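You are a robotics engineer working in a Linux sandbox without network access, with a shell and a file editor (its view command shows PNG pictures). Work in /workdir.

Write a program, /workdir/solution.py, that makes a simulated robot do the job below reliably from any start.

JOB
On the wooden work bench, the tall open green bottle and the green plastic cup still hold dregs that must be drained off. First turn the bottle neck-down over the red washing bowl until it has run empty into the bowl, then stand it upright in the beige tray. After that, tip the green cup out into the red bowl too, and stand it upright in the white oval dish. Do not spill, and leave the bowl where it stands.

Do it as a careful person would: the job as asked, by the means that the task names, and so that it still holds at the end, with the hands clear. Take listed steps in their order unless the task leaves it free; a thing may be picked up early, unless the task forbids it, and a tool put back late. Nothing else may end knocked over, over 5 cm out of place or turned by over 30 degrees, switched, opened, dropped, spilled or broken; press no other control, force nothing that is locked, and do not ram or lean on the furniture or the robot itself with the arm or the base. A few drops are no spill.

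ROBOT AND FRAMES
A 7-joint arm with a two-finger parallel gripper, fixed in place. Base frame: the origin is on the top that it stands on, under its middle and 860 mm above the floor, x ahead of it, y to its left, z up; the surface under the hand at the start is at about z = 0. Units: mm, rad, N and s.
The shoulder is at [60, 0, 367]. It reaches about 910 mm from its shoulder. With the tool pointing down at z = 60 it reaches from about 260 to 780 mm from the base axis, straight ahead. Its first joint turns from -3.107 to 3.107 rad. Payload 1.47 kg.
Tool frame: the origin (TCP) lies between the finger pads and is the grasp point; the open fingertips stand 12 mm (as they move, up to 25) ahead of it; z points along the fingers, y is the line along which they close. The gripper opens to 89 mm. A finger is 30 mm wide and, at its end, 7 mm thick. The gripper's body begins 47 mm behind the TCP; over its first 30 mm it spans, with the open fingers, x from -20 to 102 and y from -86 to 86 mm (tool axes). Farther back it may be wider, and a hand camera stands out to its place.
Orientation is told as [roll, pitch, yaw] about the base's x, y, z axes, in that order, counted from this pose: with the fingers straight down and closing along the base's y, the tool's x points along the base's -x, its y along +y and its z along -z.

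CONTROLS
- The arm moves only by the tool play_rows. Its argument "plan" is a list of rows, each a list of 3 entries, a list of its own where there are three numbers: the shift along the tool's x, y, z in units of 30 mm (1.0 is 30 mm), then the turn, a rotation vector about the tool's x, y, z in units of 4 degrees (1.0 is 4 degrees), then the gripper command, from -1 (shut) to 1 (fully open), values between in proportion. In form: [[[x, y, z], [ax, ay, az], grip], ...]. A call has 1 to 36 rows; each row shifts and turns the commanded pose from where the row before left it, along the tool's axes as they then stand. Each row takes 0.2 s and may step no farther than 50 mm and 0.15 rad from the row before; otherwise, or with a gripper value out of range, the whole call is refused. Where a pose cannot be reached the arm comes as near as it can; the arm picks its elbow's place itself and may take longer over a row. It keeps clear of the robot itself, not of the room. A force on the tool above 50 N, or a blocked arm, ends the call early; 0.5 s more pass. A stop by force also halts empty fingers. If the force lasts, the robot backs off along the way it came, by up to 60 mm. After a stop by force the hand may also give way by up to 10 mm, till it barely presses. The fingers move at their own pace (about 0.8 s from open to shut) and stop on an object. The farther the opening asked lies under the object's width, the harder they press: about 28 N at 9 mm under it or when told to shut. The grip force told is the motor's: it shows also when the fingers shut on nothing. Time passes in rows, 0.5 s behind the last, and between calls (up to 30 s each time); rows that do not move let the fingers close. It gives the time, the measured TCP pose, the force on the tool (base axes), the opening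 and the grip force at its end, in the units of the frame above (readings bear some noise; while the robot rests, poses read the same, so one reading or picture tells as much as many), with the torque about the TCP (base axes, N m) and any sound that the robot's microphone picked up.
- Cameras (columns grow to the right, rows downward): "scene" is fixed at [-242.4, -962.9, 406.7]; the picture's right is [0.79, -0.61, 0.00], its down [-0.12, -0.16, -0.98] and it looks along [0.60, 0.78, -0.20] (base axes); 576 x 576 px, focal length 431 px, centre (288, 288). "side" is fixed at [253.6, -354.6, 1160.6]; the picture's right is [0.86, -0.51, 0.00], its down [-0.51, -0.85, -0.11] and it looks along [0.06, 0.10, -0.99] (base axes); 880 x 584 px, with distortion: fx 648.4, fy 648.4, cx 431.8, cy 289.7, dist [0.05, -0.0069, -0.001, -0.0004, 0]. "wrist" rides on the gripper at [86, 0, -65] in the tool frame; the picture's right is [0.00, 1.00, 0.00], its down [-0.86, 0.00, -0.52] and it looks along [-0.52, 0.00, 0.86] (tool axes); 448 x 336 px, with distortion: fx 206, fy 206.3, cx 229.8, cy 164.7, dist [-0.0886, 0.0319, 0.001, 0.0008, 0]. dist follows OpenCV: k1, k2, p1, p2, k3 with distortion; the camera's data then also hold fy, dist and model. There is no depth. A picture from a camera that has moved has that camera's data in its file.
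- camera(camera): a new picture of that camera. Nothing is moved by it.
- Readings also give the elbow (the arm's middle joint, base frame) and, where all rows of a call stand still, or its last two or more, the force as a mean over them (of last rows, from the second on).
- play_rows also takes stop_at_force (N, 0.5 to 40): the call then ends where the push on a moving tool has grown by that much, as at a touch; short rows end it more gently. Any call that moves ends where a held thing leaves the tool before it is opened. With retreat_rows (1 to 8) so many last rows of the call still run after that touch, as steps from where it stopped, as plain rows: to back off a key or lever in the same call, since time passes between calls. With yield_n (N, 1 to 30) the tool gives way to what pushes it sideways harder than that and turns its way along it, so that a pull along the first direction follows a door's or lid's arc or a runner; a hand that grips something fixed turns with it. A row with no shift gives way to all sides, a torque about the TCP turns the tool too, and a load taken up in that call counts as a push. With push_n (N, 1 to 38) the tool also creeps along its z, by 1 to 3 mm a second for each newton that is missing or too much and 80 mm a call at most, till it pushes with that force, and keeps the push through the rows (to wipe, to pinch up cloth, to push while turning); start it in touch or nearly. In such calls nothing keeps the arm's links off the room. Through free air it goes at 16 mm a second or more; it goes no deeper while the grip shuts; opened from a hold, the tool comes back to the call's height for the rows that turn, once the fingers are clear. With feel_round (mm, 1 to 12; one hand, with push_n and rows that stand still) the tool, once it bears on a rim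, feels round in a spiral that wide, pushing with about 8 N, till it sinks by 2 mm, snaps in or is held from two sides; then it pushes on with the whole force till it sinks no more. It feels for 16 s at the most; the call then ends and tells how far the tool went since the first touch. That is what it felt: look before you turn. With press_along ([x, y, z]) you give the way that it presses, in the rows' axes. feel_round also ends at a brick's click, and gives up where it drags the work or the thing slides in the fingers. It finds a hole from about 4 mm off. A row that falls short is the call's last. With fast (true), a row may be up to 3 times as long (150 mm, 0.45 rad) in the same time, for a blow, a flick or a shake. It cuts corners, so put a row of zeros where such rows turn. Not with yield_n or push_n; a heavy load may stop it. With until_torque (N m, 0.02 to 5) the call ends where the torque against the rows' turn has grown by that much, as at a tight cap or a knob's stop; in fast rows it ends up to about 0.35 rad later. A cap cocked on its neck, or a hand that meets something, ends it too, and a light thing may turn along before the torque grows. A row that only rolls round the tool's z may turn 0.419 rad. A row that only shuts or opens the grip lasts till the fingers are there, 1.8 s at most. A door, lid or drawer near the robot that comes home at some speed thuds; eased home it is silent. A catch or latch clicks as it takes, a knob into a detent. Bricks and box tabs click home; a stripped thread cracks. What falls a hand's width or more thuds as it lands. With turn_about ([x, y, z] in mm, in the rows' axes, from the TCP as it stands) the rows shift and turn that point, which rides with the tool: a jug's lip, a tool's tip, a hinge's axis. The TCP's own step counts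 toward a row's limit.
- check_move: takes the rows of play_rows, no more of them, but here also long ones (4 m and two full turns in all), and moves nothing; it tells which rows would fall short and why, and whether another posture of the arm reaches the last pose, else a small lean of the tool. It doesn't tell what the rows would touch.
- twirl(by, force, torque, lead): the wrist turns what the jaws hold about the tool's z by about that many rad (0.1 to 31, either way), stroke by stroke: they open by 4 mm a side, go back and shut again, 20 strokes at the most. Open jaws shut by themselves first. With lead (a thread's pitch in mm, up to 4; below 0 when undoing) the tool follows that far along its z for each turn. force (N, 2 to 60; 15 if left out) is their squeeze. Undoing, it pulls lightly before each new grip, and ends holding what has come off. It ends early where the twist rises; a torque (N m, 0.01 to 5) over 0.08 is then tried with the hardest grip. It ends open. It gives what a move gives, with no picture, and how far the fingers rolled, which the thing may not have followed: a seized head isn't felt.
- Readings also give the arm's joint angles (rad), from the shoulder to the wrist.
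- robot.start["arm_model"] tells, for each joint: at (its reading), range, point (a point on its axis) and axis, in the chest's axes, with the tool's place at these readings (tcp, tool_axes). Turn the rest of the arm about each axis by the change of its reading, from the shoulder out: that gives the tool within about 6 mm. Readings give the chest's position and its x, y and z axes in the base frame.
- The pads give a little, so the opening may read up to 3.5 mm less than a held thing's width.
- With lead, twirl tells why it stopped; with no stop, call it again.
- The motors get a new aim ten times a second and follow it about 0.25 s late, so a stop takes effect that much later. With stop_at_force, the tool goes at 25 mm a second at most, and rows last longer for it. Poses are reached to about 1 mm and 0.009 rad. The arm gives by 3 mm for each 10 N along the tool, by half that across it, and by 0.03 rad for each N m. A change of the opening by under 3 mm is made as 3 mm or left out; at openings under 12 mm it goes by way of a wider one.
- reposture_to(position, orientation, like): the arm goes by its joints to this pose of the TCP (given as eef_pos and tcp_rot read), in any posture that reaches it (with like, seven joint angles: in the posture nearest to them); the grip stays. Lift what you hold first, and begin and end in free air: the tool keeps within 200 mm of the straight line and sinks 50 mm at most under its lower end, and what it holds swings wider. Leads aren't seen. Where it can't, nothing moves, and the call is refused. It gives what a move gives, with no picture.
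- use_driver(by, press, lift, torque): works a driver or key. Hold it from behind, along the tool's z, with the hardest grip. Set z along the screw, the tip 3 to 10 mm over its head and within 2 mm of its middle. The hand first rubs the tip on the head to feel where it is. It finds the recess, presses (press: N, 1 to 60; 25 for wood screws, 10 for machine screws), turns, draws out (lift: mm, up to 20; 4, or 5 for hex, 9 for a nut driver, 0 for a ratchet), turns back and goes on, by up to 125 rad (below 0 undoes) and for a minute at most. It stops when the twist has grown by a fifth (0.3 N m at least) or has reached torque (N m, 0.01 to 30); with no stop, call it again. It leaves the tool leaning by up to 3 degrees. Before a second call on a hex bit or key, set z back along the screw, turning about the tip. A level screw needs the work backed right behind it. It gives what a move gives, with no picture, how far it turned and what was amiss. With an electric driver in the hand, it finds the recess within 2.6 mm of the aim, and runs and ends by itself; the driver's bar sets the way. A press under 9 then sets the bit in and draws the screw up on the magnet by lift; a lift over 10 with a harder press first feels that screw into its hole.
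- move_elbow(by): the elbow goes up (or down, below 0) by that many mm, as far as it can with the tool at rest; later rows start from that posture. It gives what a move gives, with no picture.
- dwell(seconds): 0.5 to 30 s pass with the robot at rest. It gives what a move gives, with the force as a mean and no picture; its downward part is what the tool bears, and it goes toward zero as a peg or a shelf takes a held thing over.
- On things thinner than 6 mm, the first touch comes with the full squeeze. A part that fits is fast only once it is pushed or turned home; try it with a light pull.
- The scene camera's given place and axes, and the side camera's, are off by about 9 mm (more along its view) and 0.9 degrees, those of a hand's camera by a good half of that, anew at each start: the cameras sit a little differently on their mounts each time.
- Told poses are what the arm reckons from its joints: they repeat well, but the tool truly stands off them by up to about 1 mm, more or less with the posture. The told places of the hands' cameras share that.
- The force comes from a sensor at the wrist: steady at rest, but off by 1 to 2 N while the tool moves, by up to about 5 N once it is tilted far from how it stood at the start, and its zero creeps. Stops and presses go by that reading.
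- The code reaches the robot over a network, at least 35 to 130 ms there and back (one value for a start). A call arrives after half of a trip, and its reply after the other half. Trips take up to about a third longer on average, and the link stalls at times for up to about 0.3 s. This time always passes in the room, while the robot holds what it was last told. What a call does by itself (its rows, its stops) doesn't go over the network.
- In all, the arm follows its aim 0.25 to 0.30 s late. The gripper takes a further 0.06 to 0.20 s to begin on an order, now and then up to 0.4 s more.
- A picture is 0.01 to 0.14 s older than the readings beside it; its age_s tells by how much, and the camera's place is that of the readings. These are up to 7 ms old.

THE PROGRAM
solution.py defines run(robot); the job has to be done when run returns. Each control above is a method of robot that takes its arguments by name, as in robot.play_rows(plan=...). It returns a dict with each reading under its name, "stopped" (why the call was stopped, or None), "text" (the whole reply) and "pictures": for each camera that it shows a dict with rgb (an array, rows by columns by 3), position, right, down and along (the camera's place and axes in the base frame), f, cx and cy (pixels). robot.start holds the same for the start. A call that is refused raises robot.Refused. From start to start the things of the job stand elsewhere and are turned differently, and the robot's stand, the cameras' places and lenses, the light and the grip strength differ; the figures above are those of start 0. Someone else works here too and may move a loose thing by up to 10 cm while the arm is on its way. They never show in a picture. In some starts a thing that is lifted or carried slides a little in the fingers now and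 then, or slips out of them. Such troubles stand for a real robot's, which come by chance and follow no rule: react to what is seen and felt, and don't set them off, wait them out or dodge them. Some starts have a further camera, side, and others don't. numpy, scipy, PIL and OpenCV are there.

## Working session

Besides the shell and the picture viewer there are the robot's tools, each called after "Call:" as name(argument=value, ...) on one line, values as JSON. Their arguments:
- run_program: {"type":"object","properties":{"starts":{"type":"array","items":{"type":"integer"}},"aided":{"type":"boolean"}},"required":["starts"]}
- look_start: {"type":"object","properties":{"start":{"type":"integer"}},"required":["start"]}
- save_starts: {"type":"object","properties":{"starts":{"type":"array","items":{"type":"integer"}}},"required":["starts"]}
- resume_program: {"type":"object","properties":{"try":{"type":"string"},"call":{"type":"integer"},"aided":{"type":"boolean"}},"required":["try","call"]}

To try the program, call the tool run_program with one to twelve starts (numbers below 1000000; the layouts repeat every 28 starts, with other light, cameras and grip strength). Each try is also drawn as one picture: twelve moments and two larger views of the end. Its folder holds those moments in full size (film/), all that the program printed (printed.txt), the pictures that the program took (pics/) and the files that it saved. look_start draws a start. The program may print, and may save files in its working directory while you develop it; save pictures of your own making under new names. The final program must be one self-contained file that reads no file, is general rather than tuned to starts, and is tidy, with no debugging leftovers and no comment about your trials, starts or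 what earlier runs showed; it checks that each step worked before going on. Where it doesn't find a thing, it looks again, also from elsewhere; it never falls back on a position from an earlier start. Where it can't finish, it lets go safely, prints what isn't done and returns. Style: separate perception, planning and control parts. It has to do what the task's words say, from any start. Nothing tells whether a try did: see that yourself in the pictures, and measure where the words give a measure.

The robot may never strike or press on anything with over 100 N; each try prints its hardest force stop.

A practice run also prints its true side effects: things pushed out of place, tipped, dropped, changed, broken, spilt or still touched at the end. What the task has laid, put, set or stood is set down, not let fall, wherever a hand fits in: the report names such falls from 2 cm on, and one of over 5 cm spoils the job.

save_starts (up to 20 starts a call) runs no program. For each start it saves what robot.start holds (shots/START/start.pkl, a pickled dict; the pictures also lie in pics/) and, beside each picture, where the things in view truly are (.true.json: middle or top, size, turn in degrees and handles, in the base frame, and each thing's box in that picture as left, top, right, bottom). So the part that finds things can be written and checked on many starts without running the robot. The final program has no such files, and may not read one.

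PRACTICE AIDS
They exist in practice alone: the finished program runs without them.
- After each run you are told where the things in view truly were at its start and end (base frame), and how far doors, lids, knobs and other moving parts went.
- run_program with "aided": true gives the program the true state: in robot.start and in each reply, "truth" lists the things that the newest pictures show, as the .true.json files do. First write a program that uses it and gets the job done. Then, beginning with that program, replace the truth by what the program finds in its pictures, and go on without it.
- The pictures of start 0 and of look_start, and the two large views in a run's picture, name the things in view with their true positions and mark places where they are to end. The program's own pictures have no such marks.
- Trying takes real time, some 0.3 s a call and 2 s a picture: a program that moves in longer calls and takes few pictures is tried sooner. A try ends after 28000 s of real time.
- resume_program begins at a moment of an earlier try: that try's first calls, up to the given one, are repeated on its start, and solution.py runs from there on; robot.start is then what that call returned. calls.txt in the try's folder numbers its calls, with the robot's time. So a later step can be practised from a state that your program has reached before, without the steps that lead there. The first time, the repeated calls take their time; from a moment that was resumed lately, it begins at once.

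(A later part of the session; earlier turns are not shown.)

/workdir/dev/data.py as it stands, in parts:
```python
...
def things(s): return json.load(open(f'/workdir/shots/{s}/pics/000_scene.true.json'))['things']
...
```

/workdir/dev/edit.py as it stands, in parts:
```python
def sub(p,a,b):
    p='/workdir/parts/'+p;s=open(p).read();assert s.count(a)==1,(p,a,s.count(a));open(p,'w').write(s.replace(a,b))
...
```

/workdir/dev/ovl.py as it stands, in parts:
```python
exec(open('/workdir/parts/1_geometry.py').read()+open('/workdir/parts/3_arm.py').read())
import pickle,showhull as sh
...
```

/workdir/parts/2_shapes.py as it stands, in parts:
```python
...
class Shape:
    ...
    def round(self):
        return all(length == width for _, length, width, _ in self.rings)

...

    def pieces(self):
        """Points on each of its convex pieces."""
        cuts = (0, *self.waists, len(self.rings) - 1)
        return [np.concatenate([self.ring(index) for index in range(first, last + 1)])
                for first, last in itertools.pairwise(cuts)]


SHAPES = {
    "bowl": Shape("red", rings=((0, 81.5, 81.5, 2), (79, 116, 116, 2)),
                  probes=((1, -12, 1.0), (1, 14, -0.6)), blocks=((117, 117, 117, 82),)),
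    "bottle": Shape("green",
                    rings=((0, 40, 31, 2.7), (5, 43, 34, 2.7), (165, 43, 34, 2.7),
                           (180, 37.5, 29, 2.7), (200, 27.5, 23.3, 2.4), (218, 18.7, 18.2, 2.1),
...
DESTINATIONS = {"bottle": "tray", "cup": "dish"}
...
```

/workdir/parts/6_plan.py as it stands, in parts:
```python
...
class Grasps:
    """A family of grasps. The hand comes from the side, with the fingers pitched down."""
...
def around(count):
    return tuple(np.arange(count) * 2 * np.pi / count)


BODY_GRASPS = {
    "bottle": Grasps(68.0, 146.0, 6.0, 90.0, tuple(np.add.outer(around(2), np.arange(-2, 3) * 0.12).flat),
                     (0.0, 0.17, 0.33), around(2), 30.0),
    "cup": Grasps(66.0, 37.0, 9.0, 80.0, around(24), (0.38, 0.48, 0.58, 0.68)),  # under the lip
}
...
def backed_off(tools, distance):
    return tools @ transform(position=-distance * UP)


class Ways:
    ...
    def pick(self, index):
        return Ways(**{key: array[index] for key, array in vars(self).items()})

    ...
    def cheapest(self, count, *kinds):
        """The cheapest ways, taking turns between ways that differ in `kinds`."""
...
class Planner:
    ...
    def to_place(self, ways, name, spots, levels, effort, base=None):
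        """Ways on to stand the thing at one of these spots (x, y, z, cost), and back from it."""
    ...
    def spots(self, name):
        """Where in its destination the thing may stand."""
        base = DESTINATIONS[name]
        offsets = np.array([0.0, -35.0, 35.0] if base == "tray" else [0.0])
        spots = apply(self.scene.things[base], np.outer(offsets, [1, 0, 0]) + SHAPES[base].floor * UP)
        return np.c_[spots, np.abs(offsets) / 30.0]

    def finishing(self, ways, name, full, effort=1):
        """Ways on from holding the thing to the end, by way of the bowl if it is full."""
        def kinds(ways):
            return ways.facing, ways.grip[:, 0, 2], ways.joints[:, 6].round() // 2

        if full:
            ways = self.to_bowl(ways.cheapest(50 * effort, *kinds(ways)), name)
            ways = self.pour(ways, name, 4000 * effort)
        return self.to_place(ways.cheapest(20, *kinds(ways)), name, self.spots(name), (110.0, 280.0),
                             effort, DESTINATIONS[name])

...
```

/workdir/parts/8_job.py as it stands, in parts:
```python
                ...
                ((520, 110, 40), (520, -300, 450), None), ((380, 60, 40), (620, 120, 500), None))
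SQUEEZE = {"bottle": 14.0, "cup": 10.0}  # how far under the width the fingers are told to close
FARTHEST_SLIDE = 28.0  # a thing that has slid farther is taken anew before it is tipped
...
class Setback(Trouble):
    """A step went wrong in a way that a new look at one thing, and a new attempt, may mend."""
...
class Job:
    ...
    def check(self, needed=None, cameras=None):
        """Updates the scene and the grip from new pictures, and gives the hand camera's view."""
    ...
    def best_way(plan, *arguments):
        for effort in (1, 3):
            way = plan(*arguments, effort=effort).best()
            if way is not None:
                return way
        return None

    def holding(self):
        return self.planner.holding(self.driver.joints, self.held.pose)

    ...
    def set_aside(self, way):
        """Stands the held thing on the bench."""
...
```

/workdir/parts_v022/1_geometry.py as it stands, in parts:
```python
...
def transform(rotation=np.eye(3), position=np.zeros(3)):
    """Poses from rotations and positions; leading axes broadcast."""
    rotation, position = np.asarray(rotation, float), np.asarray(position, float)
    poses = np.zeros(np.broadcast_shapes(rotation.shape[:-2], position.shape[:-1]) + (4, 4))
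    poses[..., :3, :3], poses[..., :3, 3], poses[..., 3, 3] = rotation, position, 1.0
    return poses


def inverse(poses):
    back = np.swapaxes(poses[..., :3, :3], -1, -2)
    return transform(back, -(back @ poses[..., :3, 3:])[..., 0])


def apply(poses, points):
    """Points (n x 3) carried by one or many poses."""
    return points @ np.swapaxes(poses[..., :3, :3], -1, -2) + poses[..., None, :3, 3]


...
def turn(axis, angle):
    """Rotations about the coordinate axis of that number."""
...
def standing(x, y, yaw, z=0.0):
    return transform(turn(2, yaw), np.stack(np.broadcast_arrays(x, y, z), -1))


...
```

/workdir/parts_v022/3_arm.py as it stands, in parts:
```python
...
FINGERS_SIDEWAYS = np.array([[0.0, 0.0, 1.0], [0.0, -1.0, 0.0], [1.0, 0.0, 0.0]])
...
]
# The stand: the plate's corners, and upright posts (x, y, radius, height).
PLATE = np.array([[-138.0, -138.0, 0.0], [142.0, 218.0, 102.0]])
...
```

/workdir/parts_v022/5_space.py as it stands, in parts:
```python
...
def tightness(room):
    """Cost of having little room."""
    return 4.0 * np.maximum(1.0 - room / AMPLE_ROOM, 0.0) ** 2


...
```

```bash
cd /workdir; dev/l 023; for s in 12 1; do echo == $s; grep -A200 "plan cup" runs/023_start$s/log.txt | tail -14 | cut -c1-220; done; grep -B8 -A3 "did not get" runs/023_start24/log.txt | cut -c1-200
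```

```text
023_start1 13:plan b c8.0 pi10 ro180 ti163 | 20:bow=None | 62:plan c c9.7 pi28 ti123 sp0 le280 | cpu 21.1
023_start4 13:plan b c8.4 pi19 ro180 ti163 | 47:slid 9.3 | 51:slid 11.8 | 62:plan c c6.9 pi33 ti112 | 80:slid 11.4 | cpu 22.5
023_start12 12:plan b True c7.8 pi40 sp8 le130 | 28:turn b c7.2 sp8 le280 | 42:plan b c5.8 pi10 ti163 | 59:slid 5.2 | 92:plan c c8.0 pi39 ti123 | 136:slid 8.6 | 146:dis=5.8 | cpu 39.1
023_start24 13:plan b c6.9 pi19 ti163 | 51:slid 11.3 | 55:slid 10.3 | 66:plan c c6.2 pi28 ti123 | 66:said Trying again: the arm did not get to the cup. | 72:plan c c5.7 pi33 ti123 | 105:slid 7.2 | cpu 25.3
023_start27 13:plan b c8.1 pi19 ro180 ti163 | 62:plan c c7.8 pi33 ti123 sp0 le280 | cpu 19.8
023_start132 14:plan b True c10.8 pi20 sp0 le280 | 29:turn b c11.2 sp0 le280 | 33:slid 6.1 | 42:plan b c6.4 sk-7 pi0 ti163 | 87:plan c c6.8 pi28 ti123 | cpu 36.7
== 12
[128 209s] replan c1.3 sp0 le110
[132 214s] check 3 bow=0.3 bot=1.2 dis=0.6 tra=0.5
       bow(0.91,248)-1,1,0 bot(0.83,184)-1,2,-0,y4,t1/0 cup(0.89,153)-0,-2,-1,t0/3 dis(0.98,196)-1,1,-0,y0 tra(0.96,268)-1,1,-2,y-0 hand@[-3. -6. 38.] p39.1
[132 214s] replan c1.1 sp0 le110
[136 217s] slid 8.6
[136 217s] check 3 bow=0.1 bot=0.3 dis=0.5 tra=0.5
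       bow(0.96,162)-1,1,0 bot(0.27,79)-1,2,-0,y4,t1/0 cup(0.86,155)0,-0,-0,t2/4 dis(0.96,92)-1,1,-0,y-0 tra(0.97,246)-1,1,-2,y-0 hand@[-5. -8. 30.] p41.0
[136 217s] replan c1.0 sp0 le110
[140 226s] touch True 1.9
[146 232s] check 3 bow=0.3 bot=0.4 cup=3.3 dis=5.8 tra=0.2
       bow(0.95,158)-1,1,0 bot(0.39,98)-1,2,0,y4,t1/0 cup(0.88,215)1,1,-1,t3/5 dis(0.82,192)-1,1,-0,y1 tra(0.98,231)-1,1,-2,y-0
[150 236s] check 3 bow=0.2 bot=0.6 cup=0.3 dis=0.5 tra=0.2
       bow(0.95,224)-1,1,0 bot(0.83,201)-1,2,-0,y3,t1/0 cup(0.84,172)1,1,-1,t4/5 dis(0.06,138)-1,1,-0,y0 tra(0.98,269)-1,1,-2,y-0
[150 236s] end cpu 39.1
== 1
       bow(0.95,220)1,1,-0 bot(0.85,175)1,0,-1,y2,t0/0 cup(0.93,137)-0,-1,-2,t38/38 dis(0.97,163)1,1,-1,y-0 tra(0.96,197)0,0,-2,y-1 hand@[-7.  4. 42.] p27.2
[93 160s] weights -4.0,-5.0,-6.0
[96 160s] check 3 bow=0.1 bot=0.1 dis=0.1 tra=0.1
       bow(0.96,241)1,1,-0 bot(0.85,176)1,0,-1,y2,t0/0 cup(0.88,153)-0,0,-2,t0/1 dis(0.97,163)1,1,-1,y-0 tra(0.97,223)0,0,-2,y-1 hand@[-7.  4. 39.] p27.0
[96 160s] replan c2.7 sp0 le280
[101 171s] check 3 bow=0.0 bot=1.1 dis=0.3 tra=0.5
       bow(0.97,175)1,1,-0 bot(0.83,131)1,1,-1,y2,t0/0 cup(0.82,176)-0,-1,-4,t0/0 dis(0.92,92)1,1,-1,y-0 tra(0.96,142)1,0,-2,y-1 hand@[-7.  4. 39.] p27.0
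[101 171s] replan c1.0 sp0 le110
[105 180s] touch True -1.8
[111 185s] check 3 bow=0.1 bot=1.0 cup=2.5 dis=3.3 tra=0.2
       bow(0.96,217)1,1,-0 bot(0.86,174)1,0,-1,y2,t0/0 cup(0.88,243)2,1,-2,t1/1 dis(0.87,205)1,1,-1,y2 tra(0.94,192)1,0,-2,y-1
[115 188s] check 3 bow=0.1 bot=0.8 cup=0.3 dis=1.5 tra=0.1
       bow(0.96,176)1,1,-0 bot(0.86,184)1,1,-1,y2,t0/0 cup(0.89,185)2,1,-2,t1/1 dis(0.78,185)1,0,-1,y1 tra(0.96,203)1,0,-2,y-1
[115 188s] end cpu 21.1
[55 90s] slid 10.3
[55 90s] check 3 bow=0.2 cup=0.5 dis=0.3 tra=0.6
       bow(0.96,257)2,1,1 bot(0.86,160)1,-0,2,y3,t4/4 cup(0.89,131)2,-1,-2,t0/0 dis(0.95,85)1,-0,-0,y1 tra(1.00,118)0,-1,-2,y0 hand@[  6.  -1. 147.] p20.4
[55 90s] replan c1.8 sp0 le110
[59 99s] touch True 2.2
[65 105s] check 3 bow=0.1 bot=2.2 cup=0.1 dis=0.2 tra=0.6
       bow(0.95,274)2,1,1 bot(0.87,233)0,0,-0,y3,t0/0 cup(0.88,131)2,-1,-2,t0/0 dis(0.98,99)1,-0,-0,y1 tra(0.98,196)0,-0,-2,y0
[66 107s] plan cup False c6.2 sk75 pi28 ro0 si-70 ti123 fa173 sp0 le110
[66 107s] said Trying again: the arm did not get to the cup.
[69 116s] travel 1 None
[71 119s] travel 1 None
[72 119s] plan cup False c5.7 sk0 pi33 ro0 si70 ti123 fa173 sp0 le110
```

```bash
cd /workdir/dev; export OMP_NUM_THREADS=1 OPENBLAS_NUM_THREADS=1; python3 - <<'E'
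from edit import *
sub('6_plan.py','"cup": Grasps(66.0, 37.0, 9.0, 80.0, around(24), (0.38, 0.48, 0.58, 0.68)),','"cup": Grasps(66.0, 41.0, 9.0, 80.0, around(24), (0.38, 0.46, 0.54, 0.62)),')
sub('2_shapes.py','''    def pieces(self):''','''    def over_hollow(self, points):
        """How far points lie above its inside, or above the level of its rim."""
        rim, length, width, _ = self.rings[-1]
        outward = np.hypot(points[..., 0] / length, points[..., 1] / width)
        return points[..., 2] - np.interp(outward, (self.rings[0][1] / length, 1.0), (self.floor, rim))

    def pieces(self):''')
sub('3_arm.py','''# The stand:''','''# The fingers' lower edges as they open, in the tool frame.
FINGER_EDGES = np.array([(-15.0, side * y, z) for side in (-1, 1)
                         for y, z in ((41, 17), (52, 14), (57, -8), (62, -28))])
# The stand:''')
sub('6_plan.py','''        return self.to_place(ways.cheapest(20, *kinds(ways)), name, self.spots(name), (110.0, 280.0),
                             effort, DESTINATIONS[name])''','''        base = DESTINATIONS[name]
        ways = self.to_place(ways.cheapest(20, *kinds(ways)), name, self.spots(name), (110.0, 280.0),
                             effort, base)
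        fingers = apply(inverse(self.scene.things[base]) @ ways.end @ inverse(ways.grip), FINGER_EDGES)
        room = SHAPES[base].over_hollow(fingers).min(-1)
        ways.cost = ways.cost + tightness(3.0 * room)
        return ways.pick(room > 0.0)''')
import importlib,numpy as np
from src import *
g=BODY_GRASPS['cup']
for p in (.38,.62):
  for h in (41,35,29):
    hand=backed_off(transform(turn(1,p)@FINGERS_SIDEWAYS,h*UP),9.)
    print(p,h,[round(float(SHAPES['dish'].over_hollow(apply(standing(0,0,np.radians(a),33)@hand,FINGER_EDGES)).min()),1) for a in (0,15,30,45,60,75,90)])
E
time python3 plandev.py | cut -d'|' -f1,3
```

```text
0.38 41 [7.2, 7.2, 8.3, 10.4, 12.7, 14.6, 15.4]
0.38 35 [1.2, 1.2, 2.3, 4.4, 6.7, 8.6, 9.4]
0.38 29 [-4.8, -4.8, -3.7, -1.6, 0.7, 2.6, 3.4]
0.62 41 [7.9, 7.9, 8.4, 10.4, 12.7, 14.8, 15.9]
0.62 35 [1.9, 1.9, 2.4, 4.4, 6.7, 8.8, 9.9]
0.62 29 [-4.1, -4.1, -3.6, -1.6, 0.7, 2.8, 3.9]
 0 | 158 92 2s c5.7 sk120 p31 r0 sd-70 t123 f170 sp0
 1 | 114 52 2s c9.4 sk165 p31 r0 sd30 t112 f163 sp0
 2 | 100 319 2s c5.6 sk165 p31 r0 sd30 t123 f165 sp0
 3 | 66 159 2s c5.9 sk90 p26 r0 sd50 t123 f165 sp0
 4 | 130 63 2s c7.1 sk75 p36 r0 sd70 t123 f143 sp0
 5 | 87 133 2s c5.3 sk150 p31 r0 sd50 t123 f165 sp0
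 6 | 163 181 2s c5.3 sk75 p31 r0 sd70 t123 f170 sp0
 7 | 83 81 2s c5.6 sk180 p31 r0 sd50 t123 f165 sp0
 8 | 98 179 2s c5.5 sk180 p31 r0 sd50 t123 f165 sp0
 9 | 60 210 2s c5.7 sk195 p31 r0 sd50 t123 f165 sp0
10 | 38 181 2s c5.5 sk135 p31 r0 sd70 t123 f170 sp0
11 | 151 228 2s c5.7 sk150 p36 r0 sd70 t123 f173 sp0
12 | 136 136 1s c8.0 sk150 p36 r0 sd50 t112 f193 sp0
13 | 162 165 2s c6.5 sk105 p26 r0 sd70 t123 f171 sp0
14 | 118 174 2s c5.6 sk255 p36 r0 sd-70 t123 f173 sp0
15 | 72 202 2s c5.8 sk240 p31 r0 sd50 t123 f165 sp0
16 | 78 198 2s c5.5 sk285 p26 r0 sd30 t123 f165 sp0
17 | 129 44 2s c7.0 sk150 p31 r0 sd70 t123 f140 sp0
19 | 88 133 2s c5.9 sk285 p36 r0 sd70 t123 f173 sp0
20 | 102 221 2s c5.8 sk45 p31 r0 sd70 t123 f170 sp0
21 | 116 120 2s c6.5 sk60 p31 r0 sd70 t123 f170 sp0
22 | 58 319 2s c6.6 sk60 p26 r0 sd-70 t123 f171 sp0
23 | 157 100 2s c5.7 sk75 p31 r0 sd70 t123 f170 sp0
24 | 121 281 2s c5.9 sk105 p31 r0 sd70 t123 f170 sp0
25 | 125 75 2s c5.9 sk90 p31 r0 sd30 t123 f165 sp0
26 | 60 245 2s c8.1 sk120 p26 r0 sd30 t112 f133 sp0
27 | 85 46 2s c6.9 sk210 p31 r0 sd70 t123 f170 sp0
real	0m58.474s
user	1m43.870s
sys	0m6.351s
```

```bash
cd /workdir; cat > solution.py <<'E'
import sys; sys.path.insert(0,'/workdir/dev')
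def extra(Job,note):
    import src
    class K(Job):
        once=set()
        def go_on(s,name):
            if name not in s.emptied and s.grasps is not src.NECK_GRASPS and ('slid',name) not in s.once:
                s.once.add(('slid',name));s.check()
                raise src.Setback('forced slide',name)
            if name=='cup' and name in s.emptied and 'turn' not in s.once:
                s.once.add('turn');s.check()
                s.set_aside(s.best_way(s.planner.turning,s.holding(),name,False));return
            Job.go_on(s,name)
    return K
def run(robot):
    import harness
    harness.run(robot,extra)
E
```

```text
(no output)
```

Call:
run_program(starts=[1,22,26], aided=true)

```text
start 1: the program ran to its end; ended at 326 s after 223 calls; force stops 0; side effects: none; picture: runs/024_start1/film.png
truly, at the start (base frame, mm): toilet cleaner bottle middle [212.0, 252.0, 132.0], turned 136.0 degrees; washing bowl middle [375.0, 108.0, 40.0], turned 33.0 degrees; welcome tray middle [556.0, 283.0, 18.0], turned 123.0 degrees; dosing cup middle [452.0, 483.0, 35.0], turned 177.0 degrees; soap dish middle [585.0, 575.0, 26.0], turned -179.0 degrees
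truly, at the end (base frame, mm): toilet cleaner bottle middle [554.0, 279.0, 136.0], turned 143.0 degrees; washing bowl middle [375.0, 108.0, 40.0], turned 33.0 degrees; welcome tray middle [556.0, 283.0, 18.0], turned 122.0 degrees; dosing cup middle [584.0, 575.0, 69.0], turned -170.0 degrees; soap dish middle [585.0, 575.0, 26.0], turned -180.0 degrees; tap aerator middle [714.0, 460.0, 6.0], turned -135.0 degrees; reading glasses middle [813.0, 530.0, 7.0], turned -127.0 degrees; descaler tablet middle [795.0, 421.0, 6.0], turned -135.0 degrees; descaler tablet middle [774.0, 378.0, 6.0], turned -85.0 degrees; bench batteries drawer middle [678.0, 602.0, -140.0], slid to 0.0 (shut 0.0, open 370.0); ultraviolet steriliser start button middle [703.0, 174.0, 46.0], slid to -0.0 (shut 0.0, open 3.0); bangle middle [912.0, 629.0, 5.0], turned -135.0 degrees
truly, parts that move: electric toothbrush on button slides from 0 (shut) to 3 (open) mm: -0 at the start, -0 to -0 on the way, -0 at the end; battery tester test button slides from 0 (shut) to 3 (open) mm: -0 at the start, -0 to -0 on the way, -0 at the end; battery charger charge button slides from 0 (shut) to 3 (open) mm: -0 at the start, -0 to -0 on the way, -0 at the end; ultraviolet steriliser start button slides from 0 (shut) to 3 (open) mm: -0 at the start, -0 to -0 on the way, -0 at the end; ultraviolet steriliser lid turns from 0 (shut) to 105 (open) degrees: -0 at the start, -0 to -0 on the way, -0 at the end; bench batteries drawer slides from 0 (shut) to 370 (open) mm: 0 at the start, 0 to 0 on the way, 0 at the end; bench candles drawer slides from 0 (shut) to 370 (open) mm: 0 at the start, 0 to 0 on the way, 0 at the end
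Trying again: forced slide.
Trying again: forced slide.

start 22: the program ran to its end; ended at 327 s after 242 calls; force stops 0; side effects: none; picture: runs/024_start22/film.png
truly, at the start (base frame, mm): toilet cleaner bottle middle [835.0, -79.0, 132.0], turned -38.0 degrees; washing bowl middle [711.0, 167.0, 40.0], turned -170.0 degrees; welcome tray middle [438.0, 168.0, 18.0], turned 178.0 degrees; dosing cup middle [485.0, 12.0, 35.0], turned 67.0 degrees; soap dish middle [342.0, 11.0, 26.0], turned -6.0 degrees
truly, at the end (base frame, mm): toilet cleaner bottle middle [437.0, 167.0, 136.0], turned 78.0 degrees; washing bowl middle [711.0, 167.0, 40.0], turned -170.0 degrees; welcome tray middle [438.0, 168.0, 18.0], turned 178.0 degrees; dosing cup middle [343.0, 11.0, 68.0], turned 52.0 degrees; soap dish middle [342.0, 11.0, 26.0], turned -5.0 degrees; tap aerator middle [220.0, 180.0, 6.0], turned 0.0 degrees; descaler tablet middle [235.0, 280.0, 6.0], turned 50.0 degrees; descaler tablet middle [190.0, 265.0, 6.0], turned 0.0 degrees; reading glasses middle [100.0, 200.0, 7.0], turned 8.0 degrees; bench batteries drawer middle [145.0, 54.0, -140.0], slid to 0.0 (shut 0.0, open 370.0)
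truly, parts that move: electric toothbrush on button slides from 0 (shut) to 3 (open) mm: -0 at the start, -0 to -0 on the way, -0 at the end; battery tester test button slides from 0 (shut) to 3 (open) mm: -0 at the start, -0 to -0 on the way, -0 at the end; battery charger charge button slides from 0 (shut) to 3 (open) mm: -0 at the start, -0 to -0 on the way, -0 at the end; ultraviolet steriliser start button slides from 0 (shut) to 3 (open) mm: -0 at the start, -0 to -0 on the way, -0 at the end; ultraviolet steriliser lid turns from 0 (shut) to 105 (open) degrees: -0 at the start, -0 to -0 on the way, -0 at the end; ultrasonic cleaner start button slides from 0 (shut) to 3 (open) mm: -0 at the start, -0 to -0 on the way, -0 at the end; bench batteries drawer slides from 0 (shut) to 370 (open) mm: 0 at the start, 0 to 0 on the way, 0 at the end; bench candles drawer slides from 0 (shut) to 370 (open) mm: 0 at the start, 0 to 0 on the way, 0 at the end
Trying again: forced slide.
Trying again: forced slide.
Trying again: the cup has been moved.

start 26: the program ran to its end; ended at 342 s after 232 calls; force stops 0; side effects: none; picture: runs/024_start26/film.png
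truly, at the start (base frame, mm): toilet cleaner bottle middle [520.0, -638.0, 132.0], turned -118.0 degrees; washing bowl middle [617.0, -406.0, 40.0], turned 139.0 degrees; welcome tray middle [385.0, -186.0, 18.0], turned 131.0 degrees; dosing cup middle [284.0, -345.0, 35.0], turned -46.0 degrees; soap dish middle [184.0, -247.0, 26.0], turned -103.0 degrees; thread tape reel middle [613.0, 166.0, 356.0], turned -45.0 degrees; hose washer middle [612.0, 163.0, 426.0], turned -49.0 degrees; suction cup middle [612.0, 162.0, 506.0], turned -36.0 degrees; tape drawer middle [658.0, 174.0, 365.0], slid to 0.0 (shut 0.0, open 110.0); guest shampoo bottle middle [741.0, -15.0, 509.0], turned -38.0 degrees; washer seals drawer middle [658.0, 174.0, 440.0], slid to 0.0 (shut 0.0, open 110.0); brass nipple middle [533.0, 247.0, 363.0], turned -43.0 degrees; ultraviolet steriliser start button middle [569.0, -39.0, 46.0], slid to -0.0 (shut 0.0, open 3.0); guest shampoo cap middle [741.0, -15.0, 544.0], turned -38.0 degrees; guest shampoo bottle middle [771.0, -43.0, 509.0], turned -40.0 degrees; nipples drawer middle [576.0, 255.0, 365.0], slid to 0.0 (shut 0.0, open 110.0)
truly, at the end (base frame, mm): toilet cleaner bottle middle [386.0, -188.0, 136.0], turned -112.0 degrees; washing bowl middle [617.0, -406.0, 40.0], turned 139.0 degrees; welcome tray middle [385.0, -186.0, 18.0], turned 131.0 degrees; dosing cup middle [184.0, -248.0, 68.0], turned 0.0 degrees; soap dish middle [184.0, -247.0, 26.0], turned -103.0 degrees; tap aerator middle [283.0, -28.0, 6.0], turned -45.0 degrees; descaler tablet middle [364.0, 32.0, 6.0], turned 5.0 degrees; descaler tablet middle [322.0, 53.0, 6.0], turned -45.0 degrees; reading glasses middle [212.0, 71.0, 7.0], turned -37.0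 degrees
truly, parts that move: tape drawer slides from 0 (shut) to 110 (open) mm: 0 at the start, 0 to 0 on the way, 0 at the end; washer seals drawer slides from 0 (shut) to 110 (open) mm: 0 at the start, 0 to 0 on the way, 0 at the end; ultraviolet steriliser start button slides from 0 (shut) to 3 (open) mm: -0 at the start, -0 to -0 on the way, -0 at the end; nipples drawer slides from 0 (shut) to 110 (open) mm: 0 at the start, 0 to 0 on the way, 0 at the end; electric toothbrush on button slides from 0 (shut) to 3 (open) mm: -0 at the start, -0 to -0 on the way, -0 at the end; battery tester test button slides from 0 (shut) to 3 (open) mm: -0 at the start, -0 to -0 on the way, -0 at the end; battery charger charge button slides from 0 (shut) to 3 (open) mm: -0 at the start, -0 to -0 on the way, -0 at the end; ultraviolet steriliser lid turns from 0 (shut) to 105 (open) degrees: -0 at the start, -0 to -0 on the way, -0 at the end
Trying again: forced slide.
Trying again: forced slide.
```

```bash
cd /workdir; dev/l 024; grep -B12 -A12 "has been moved" runs/024_start22/log.txt | cut -c1-200; grep -h "gripped" runs/024_*/log.txt | tr '\n' ' '; for s in 1 22 26; do tail -2 runs/024_start$s/log.txt | head -1; done
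```

```text
024_start1 12:plan b c7.6 pi19 ro180 ti163 | 21:bow=None | 28:said Trying again: forced slide. | 28:turn b c0.5 sp8 le55 | 50:plan b c7.8 pi0 ro180 ti163 | 57:tra=None | 59:bow=None | 70:slid 8.7 | 75:slid 6.0 | 84:slid 11.1 | 88:slid 10.1 | 99:plan c c10.4 pi26 ti123 sp0 le280 | 115:said Trying again: forced slide. | 115:turn c c0.7 sp8 le55 | 122:touch True -3.5 | 136:plan c c9.4 pi31 ti112 sp0 le280 | 170:slid 5.3 | 170:turn c c5.6 sp5 le130 | 184:plan c c2.2 pi36 | cpu 39.5
024_start22 15:plan b c8.7 pi19 ti163 | 32:slid 5.0 | 32:said Trying again: forced slide. | 32:turn b c0.8 sp8 le55 | 54:plan b c7.3 pi19 ti163 | 104:plan c c6.3 pi31 ti112 | 121:said Trying again: forced slide. | 121:turn c c1.1 sp8 le55 | 141:plan c c6.6 pi26 ti123 | 178:turn c c5.0 sp0 le130 | 192:plan c c1.6 pi31 | 198:cup=67.9 | 198:said Trying again: the cup has been moved. | 205:plan c c1.6 pi36 | cpu 36.9
024_start26 14:plan b c10.4 pi19 ti163 sp0 le280 | 31:said Trying again: forced slide. | 31:turn b c3.5 sp0 le280 | 54:plan b c8.5 sk-14 pi10 ti163 | 88:w 16.0,18.0,24.0,23.0,25.0 | 95:slid 8.0 | 106:plan c c7.9 pi26 ti112 | 122:said Trying again: forced slide. | 122:turn c c0.9 sp8 le55 | 144:plan c c9.9 pi26 ti112 | 180:slid 8.2 | 180:turn c c6.6 sp2 le130 | 194:plan c c1.8 pi36 | cpu 34.0
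[182 258s] check 3 bow=0.2 bot=1.0 dis=0.8 tra=0.2
       bow(0.89,409)-0,2,2 bot(0.96,231)-1,-0,2,y-0,t0/0 cup(0.86,231)1,1,1,t0/0 dis(0.98,142)-1,1,1,y0 tra(0.97,272)-1,1,0,y1 hand@[ 4. -7. 45.] p26.1
[185 265s] touch True 0.7
[191 271s] check 3 bow=0.3 bot=0.1 cup=3.0 dis=0.2 tra=0.5
       bow(0.90,371)0,2,2 bot(0.92,220)-1,0,2,y-0,t0/0 cup(0.84,215)1,2,1,t2/0 dis(0.96,157)-1,1,1,y-0 tra(0.97,267)-1,1,0,y1
[192 273s] plan cup False c1.6 sk105 pi31 ro0 sp0 le110
[193 275s] travel 1 None
[196 275s] check 3 bow=0.6 bot=0.2 cup=1.5 dis=0.5 tra=0.3
       bow(0.93,381)-1,2,2 bot(0.97,300)-1,0,1,y0,t0/0 cup(0.92,159)-0,2,0,t2/0 dis(0.99,168)-1,1,1,y-0 tra(0.98,257)-1,1,0,y1
[196 275s] replan c1.8 sk105 pi31 ro0 sp0 le110
[198 279s] check 1 bow=1.5 bot=0.0 cup=67.9 dis=0.0 tra=0.8
       bow(0.86,78)1,3,2 bot(0.82,23)-1,0,1,y0,t0/0 cup(0.07,98)2,2,0,t0/0 dis(0.00,0)-1,1,1,y-0 tra(0.98,59)-0,1,0,y1
[198 279s] said Trying again: the cup has been moved.
[201 285s] travel 1 None
[204 289s] travel 1 None
[205 289s] plan cup False c1.6 sk75 pi36 ro0 sp0 le110
[206 291s] travel 1 None
[209 291s] check 3 bow=1.6 bot=0.2 cup=0.6 dis=0.4 tra=0.7
       bow(0.93,385)-1,2,2 bot(0.96,302)-1,0,1,y0,t0/0 cup(0.96,161)-1,3,-1,t0/0 dis(0.99,201)-1,1,1,y0 tra(0.98,254)-1,1,0,y1
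[209 291s] replan c1.7 sk75 pi36 ro0 sp0 le110
[211 295s] check 1 bow=1.7 bot=0.0 cup=1.2 dis=0.0 tra=0.6
       bow(0.79,61)1,3,2 bot(0.70,10)-1,0,1,y0,t0/0 cup(0.83,101)0,3,-0,t0/0 dis(0.00,0)-1,1,1,y0 tra(0.98,47)-1,1,0,y1
[213 297s] check 1 bow=0.5 bot=0.0 cup=1.8 dis=0.0 tra=0.2
       bow(0.69,61)1,3,2 bot(0.80,5)-1,0,1,y0,t0/0 cup(1.00,120)-0,1,0,t0/0 dis(0.00,0)-1,1,1,y0 tra(0.90,48)-1,1,0,y1
[215 301s] gripped 69.6 27.5
[23 40s] gripped 67.6 28.1 [61 92s] gripped 67.6 28.3 [110 174s] gripped 69.2 28.1 [147 220s] gripped 67.6 27.8 [196 298s] gripped 67.6 27.4 [27 38s] gripped 67.2 28.0 [67 88s] gripped 67.2 28.0 [116 167s] gripped 68.5 27.5 [156 216s] gripped 68.0 27.3 [215 301s] gripped 69.6 27.5 [26 40s] gripped 66.8 27.7 [66 100s] gripped 66.8 27.5 [117 190s] gripped 68.4 28.0 [154 238s] gripped 68.0 28.1 [205 313s] gripped 68.8 27.8        bow(0.92,105)1,-0,-0 bot(0.84,155)1,1,-1,y2,t0/0 cup(0.92,152)2,2,-2,t1/1 dis(0.82,157)2,1,-1,y1 tra(0.92,191)1,0,-2,y0
       bow(0.93,312)-1,2,1 bot(0.93,309)-1,0,2,y2,t0/0 cup(0.93,154)0,2,0,t2/1 dis(0.78,168)-1,1,1,y1 tra(0.97,274)-1,1,0,y1
       bow(0.99,195)-1,-0,1 bot(0.77,77)-1,-0,-0,y-3,t0/0 cup(0.90,148)-1,2,-1,t4/5 dis(0.94,159)-1,1,-0,y1 tra(0.93,195)-1,0,-1,y0
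```

```bash
cd /workdir; cat runs/020_start132/solution.py; cat runs/020_start132/printed.txt | cut -c1-160 | head -40; sed -n 88,102p runs/020_start132/calls.txt | cut -c1-150;  grep -h "gripped" runs/023_*/log.txt | tr '\n' ' '
```

```text
import sys; sys.path.insert(0,'/workdir/dev')
def run(robot):
    from src import Driver,raised,np,backed_off
    d=Driver(robot,None)
    def tell(w):
        p=robot.camera(camera='wrist');t=[x for x in p['truth'] if x['name']=='dosing cup']
        print(w,d.reply['time_s'],d.pose[:3,3],d.opening,d.reply['finger_force'],d.reply['stopped'] and 'LEFT',t and (t[0]['centre'],t[0]['tilt']))
    d.follow([raised(d.pose,-16.)],speed=40);d.set_grip(54);tell('grip')
    d.follow([raised(d.pose,55.)],speed=60);tell('55')
    d.follow([raised(d.pose,110.)]);tell('165')
    d.wait(1);tell('end')
grip 173.3 [ 342.4 -405.2   35. ] 66.4 27.5 None ([348.0, -401.0, 35.0], 1)
55 175.6 [ 342.2 -405.1   90.6] 66.4 27.4 None ([347.0, -401.0, 91.0], 1)
165 178.0 [ 342.5 -406.   200.6] 67.1 26.9 None ([344.0, -404.0, 193.0], 10)
end 179.6 [ 342.6 -405.9  200.2] 67.1 27.8 None ([344.0, -404.0, 193.0], 10)
88 160.3 s camera
89 165.3 s play_rows
90 165.4 s camera
91 167.4 s play_rows
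92 167.4 s camera
93 169.6 s play_rows
94 171.8 s play_rows
95 173.3 s play_rows
96 173.4 s camera
97 175.6 s play_rows
98 175.6 s camera
99 178.0 s play_rows
100 178.0 s camera
101 179.6 s dwell
102 179.6 s camera
[24 37s] gripped 67.2 27.3 [73 119s] gripped 68.8 27.6 [23 43s] gripped 31.3 28.3 [54 87s] gripped 67.2 27.1 [106 172s] gripped 67.2 27.5 [25 45s] gripped 29.7 28.0 [55 99s] gripped 67.5 27.6 [96 176s] gripped 66.9 27.8 [28 43s] gripped 67.3 27.6 [83 135s] gripped 68.8 27.9 [24 37s] gripped 67.5 27.8 [74 119s] gripped 66.5 26.8 [24 37s] gripped 68.0 27.9 [75 118s] gripped 67.5 27.9 
```

```bash
cd /workdir; sed 's/-16\./-5./; s/set_grip(54)/set_grip(56)/' runs/020_start132/solution.py > solution.py; grep "plan cup" runs/018_start132/log.txt | head -1;  grep "replan" runs/018_start132/log.txt | sed -n 8,12p
```

```text
[85 156s] plan cup False c8.0 sk60 pi46 ro0 si50 ti112 fa164 sp0 le110
[88 160s] replan c8.0 sk60 pi46 ro0 si50 ti112 fa164 sp0 le110
[98 173s] replan c7.8 si50 ti112 fa164 sp0 le110
```

Call:
resume_program(try="018_start132", call=93, aided=true)

```text
start 132: the program ran to its end; ended at 179 s after 9 calls; force stops 0; side effects: dosing cup is still touched; picture: runs/025_start132/film.png
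truly, at the start (base frame, mm): toilet cleaner bottle middle [548.0, -660.0, 132.0], turned 54.0 degrees; washing bowl middle [622.0, -398.0, 40.0], turned 132.0 degrees; welcome tray middle [429.0, -140.0, 18.0], turned -154.0 degrees; dosing cup middle [347.0, -400.0, 35.0], turned -1.0 degrees; soap dish middle [224.0, -277.0, 26.0], turned -95.0 degrees; tap aerator middle [283.0, -28.0, 6.0], turned -45.0 degrees; ultraviolet steriliser start button middle [569.0, -39.0, 46.0], slid to -0.0 (shut 0.0, open 3.0)
truly, at the end (base frame, mm): toilet cleaner bottle middle [428.0, -144.0, 136.0], turned 76.0 degrees; washing bowl middle [622.0, -398.0, 40.0], turned 132.0 degrees; welcome tray middle [429.0, -140.0, 18.0], turned -154.0 degrees; dosing cup middle [343.0, -405.0, 180.0], turned 2.0 degrees; soap dish middle [224.0, -277.0, 26.0], turned -95.0 degrees; tap aerator middle [283.0, -28.0, 6.0], turned -45.0 degrees; white toothbrush head middle [776.0, -468.0, 185.0], turned -45.0 degrees; electric toothbrush on button middle [768.0, -476.0, 115.0], slid to -0.0 (shut 0.0, open 3.0)
truly, parts that move: ultraviolet steriliser start button slides from 0 (shut) to 3 (open) mm: -0 at the start, -0 to -0 on the way, -0 at the end; electric toothbrush on button slides from 0 (shut) to 3 (open) mm: -0 at the start, -0 to -0 on the way, -0 at the end; bench batteries drawer slides from 0 (shut) to 370 (open) mm: -0 at the start, -0 to -0 on the way, -0 at the end
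grip 172.8 [ 342.1 -405.2   45.7] 68.0 27.2 None ([347.0, -401.0, 35.0], 0)
55 175.1 [ 341.8 -405.4  101.4] 68.4 28.0 None ([343.0, -404.0, 71.0], 9)
165 177.5 [ 342.2 -406.2  211.4] 68.4 27.6 None ([343.0, -405.0, 181.0], 9)
end 179.1 [ 342.2 -406.1  211. ] 68.4 27.9 None ([343.0, -405.0, 180.0], 9)
```

```bash
cd /workdir; for f in runs/01[1-5]_*/log.txt runs/02[34]_*/log.txt; do tail -2 $f | head -1 | grep -o "cup([^ ]*" | sed -E 's/.*\)//' | tr '\n' ' '; done; echo; grep -h -B9 "end cpu" runs/024_start26/log.txt | cut -c1-200
```

```text
-0,-0,-1,t1/2 2,2,-2,t1/2 -1,-1,-0,t2/1 0,1,0,t2/2 3,-1,-1,t6/5 3,2,0,t2/0 -0,-1,-2,t2/0 2,3,-2,t1/1 -1,2,-1,t3/4 2,-0,-2,t3/4 1,1,-3,t3/5 1,-1,-0,t1/1 1,-0,-2,t1/2 3,1,-2,t3/2 2,1,-1,t4/5 0,1,-0,t1/1 2,1,-2,t2/2 -2,1,-1,t4/5 2,2,0,t2/1 -2,2,-1,t2/2 0,-1,1,t1/2 -2,-2,0,t4/5 -3,1,-1,t0/2 1,1,2,t1/0 -0,2,-1,t1/1 1,2,-0,t8/6 -0,-1,-0,t2/3 -1,1,-1,t3/4 -1,0,-1,t3/4 2,0,-1,t2/1 2,2,-1,t6/5 0,-0,2,t3/2 -2,2,-2,t3/1 1,1,-2,t3/5 2,0,-1,t2/0 1,1,-0,t2/0 2,0,-1,t0/1 2,1,-2,t1/1 1,1,-1,t4/5 1,-1,-1,t1/2 0,0,-1,t1/1 2,1,2,t2/1 2,-2,-1,t1/1 2,2,-2,t1/1 0,2,0,t2/1 -1,2,-1,t4/5 
[214 320s] replan c1.2 sp0 le110
[218 323s] check 3 bow=0.0 bot=0.9 dis=0.5 tra=0.2
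       bow(0.98,195)-1,-0,1 bot(0.28,50)-1,0,-0,y-3,t0/0 cup(0.84,158)1,-0,-1,t0/1 dis(0.94,53)-2,-0,-0,y-1 tra(0.95,159)-1,0,-1,y0 hand@[-4. -6. 46.] p35.6
[218 323s] replan c1.0 sp0 le110
[222 332s] touch True 2.1
[228 338s] check 3 bow=0.1 bot=0.5 cup=2.5 dis=1.0 tra=0.3
       bow(0.98,195)-1,-0,1 bot(0.15,44)-1,0,-0,y-3,t0/0 cup(0.97,189)-1,2,-1,t4/5 dis(0.80,183)-2,0,-0,y-0 tra(0.97,152)-1,0,-1,y0
[232 342s] check 3 bow=0.1 bot=0.6 cup=0.7 dis=1.6 tra=0.4
       bow(0.99,195)-1,-0,1 bot(0.77,77)-1,-0,-0,y-3,t0/0 cup(0.90,148)-1,2,-1,t4/5 dis(0.94,159)-1,1,-0,y1 tra(0.93,195)-1,0,-1,y0
[232 342s] end cpu 34.0
```

```bash
cd /workdir/dev; export OMP_NUM_THREADS=1 OPENBLAS_NUM_THREADS=1; python3 - <<'E'
from edit import *
sub('6_plan.py','"cup": Grasps(66.0, 41.0, 9.0, 80.0, around(24), (0.38, 0.46, 0.54, 0.62)),  # under the lip','"cup": Grasps(67.0, 37.0, 9.0, 80.0, around(24), (0.38, 0.46, 0.54, 0.62)),')
sub('6_plan.py','''BODY_GRASPS = {''','''# The cup is taken low down, so that its widening wall wedges it between the fingers.
BODY_GRASPS = {''')
sub('8_job.py','"cup": 10.0}','"cup": 11.0}')
E
time python3 plandev.py | cut -d'|' -f1,3 | awk '{printf "%s:%s/%s %s %s; ", $1,$3,$4,$6,$8}'; awk 'length>110 {print FILENAME": "FNR": "length}' ../parts/*.py
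```

```text
0:157/114 c6.1 p36; 1:103/49 c11.4 p31; 2:90/340 c5.7 p31; 3:65/161 c7.6 p36; 4:128/60 c8.1 p31; 5:79/135 c5.6 p31; 6:157/164 c6.0 p31; 7:79/74 c6.9 p31; 8:96/176 c5.9 p36; 9:60/204 c6.6 p36; 10:38/181 c6.1 p36; 11:140/250 c6.6 p36; 12:130/110 c8.4 p36; 13:161/165 c7.7 p31; 14:113/183 c6.0 p36; 15:69/207 c6.5 p31; 16:78/203 c5.9 p26; 17:130/43 c7.5 p36; 19:78/120 c6.6 p36; 20:88/248 c6.3 p31; 21:111/122 c7.5 p31; 22:57/312 c6.6 p31; 23:155/132 c6.4 p36; 24:113/306 c6.4 p36; 25:117/63 c6.4 p31; 26:58/275 c8.2 p26; 27:80/36 c7.5 p31; ../parts/4_perception.py: 161: 111
../parts/4_perception.py: 211: 111
../parts/4_perception.py: 578: 116
../parts/8_job.py: 80: 112
../parts/8_job.py: 122: 111
../parts/8_job.py: 132: 114
../parts/8_job.py: 134: 114
real	0m59.410s
user	1m45.917s
sys	0m6.458s
```

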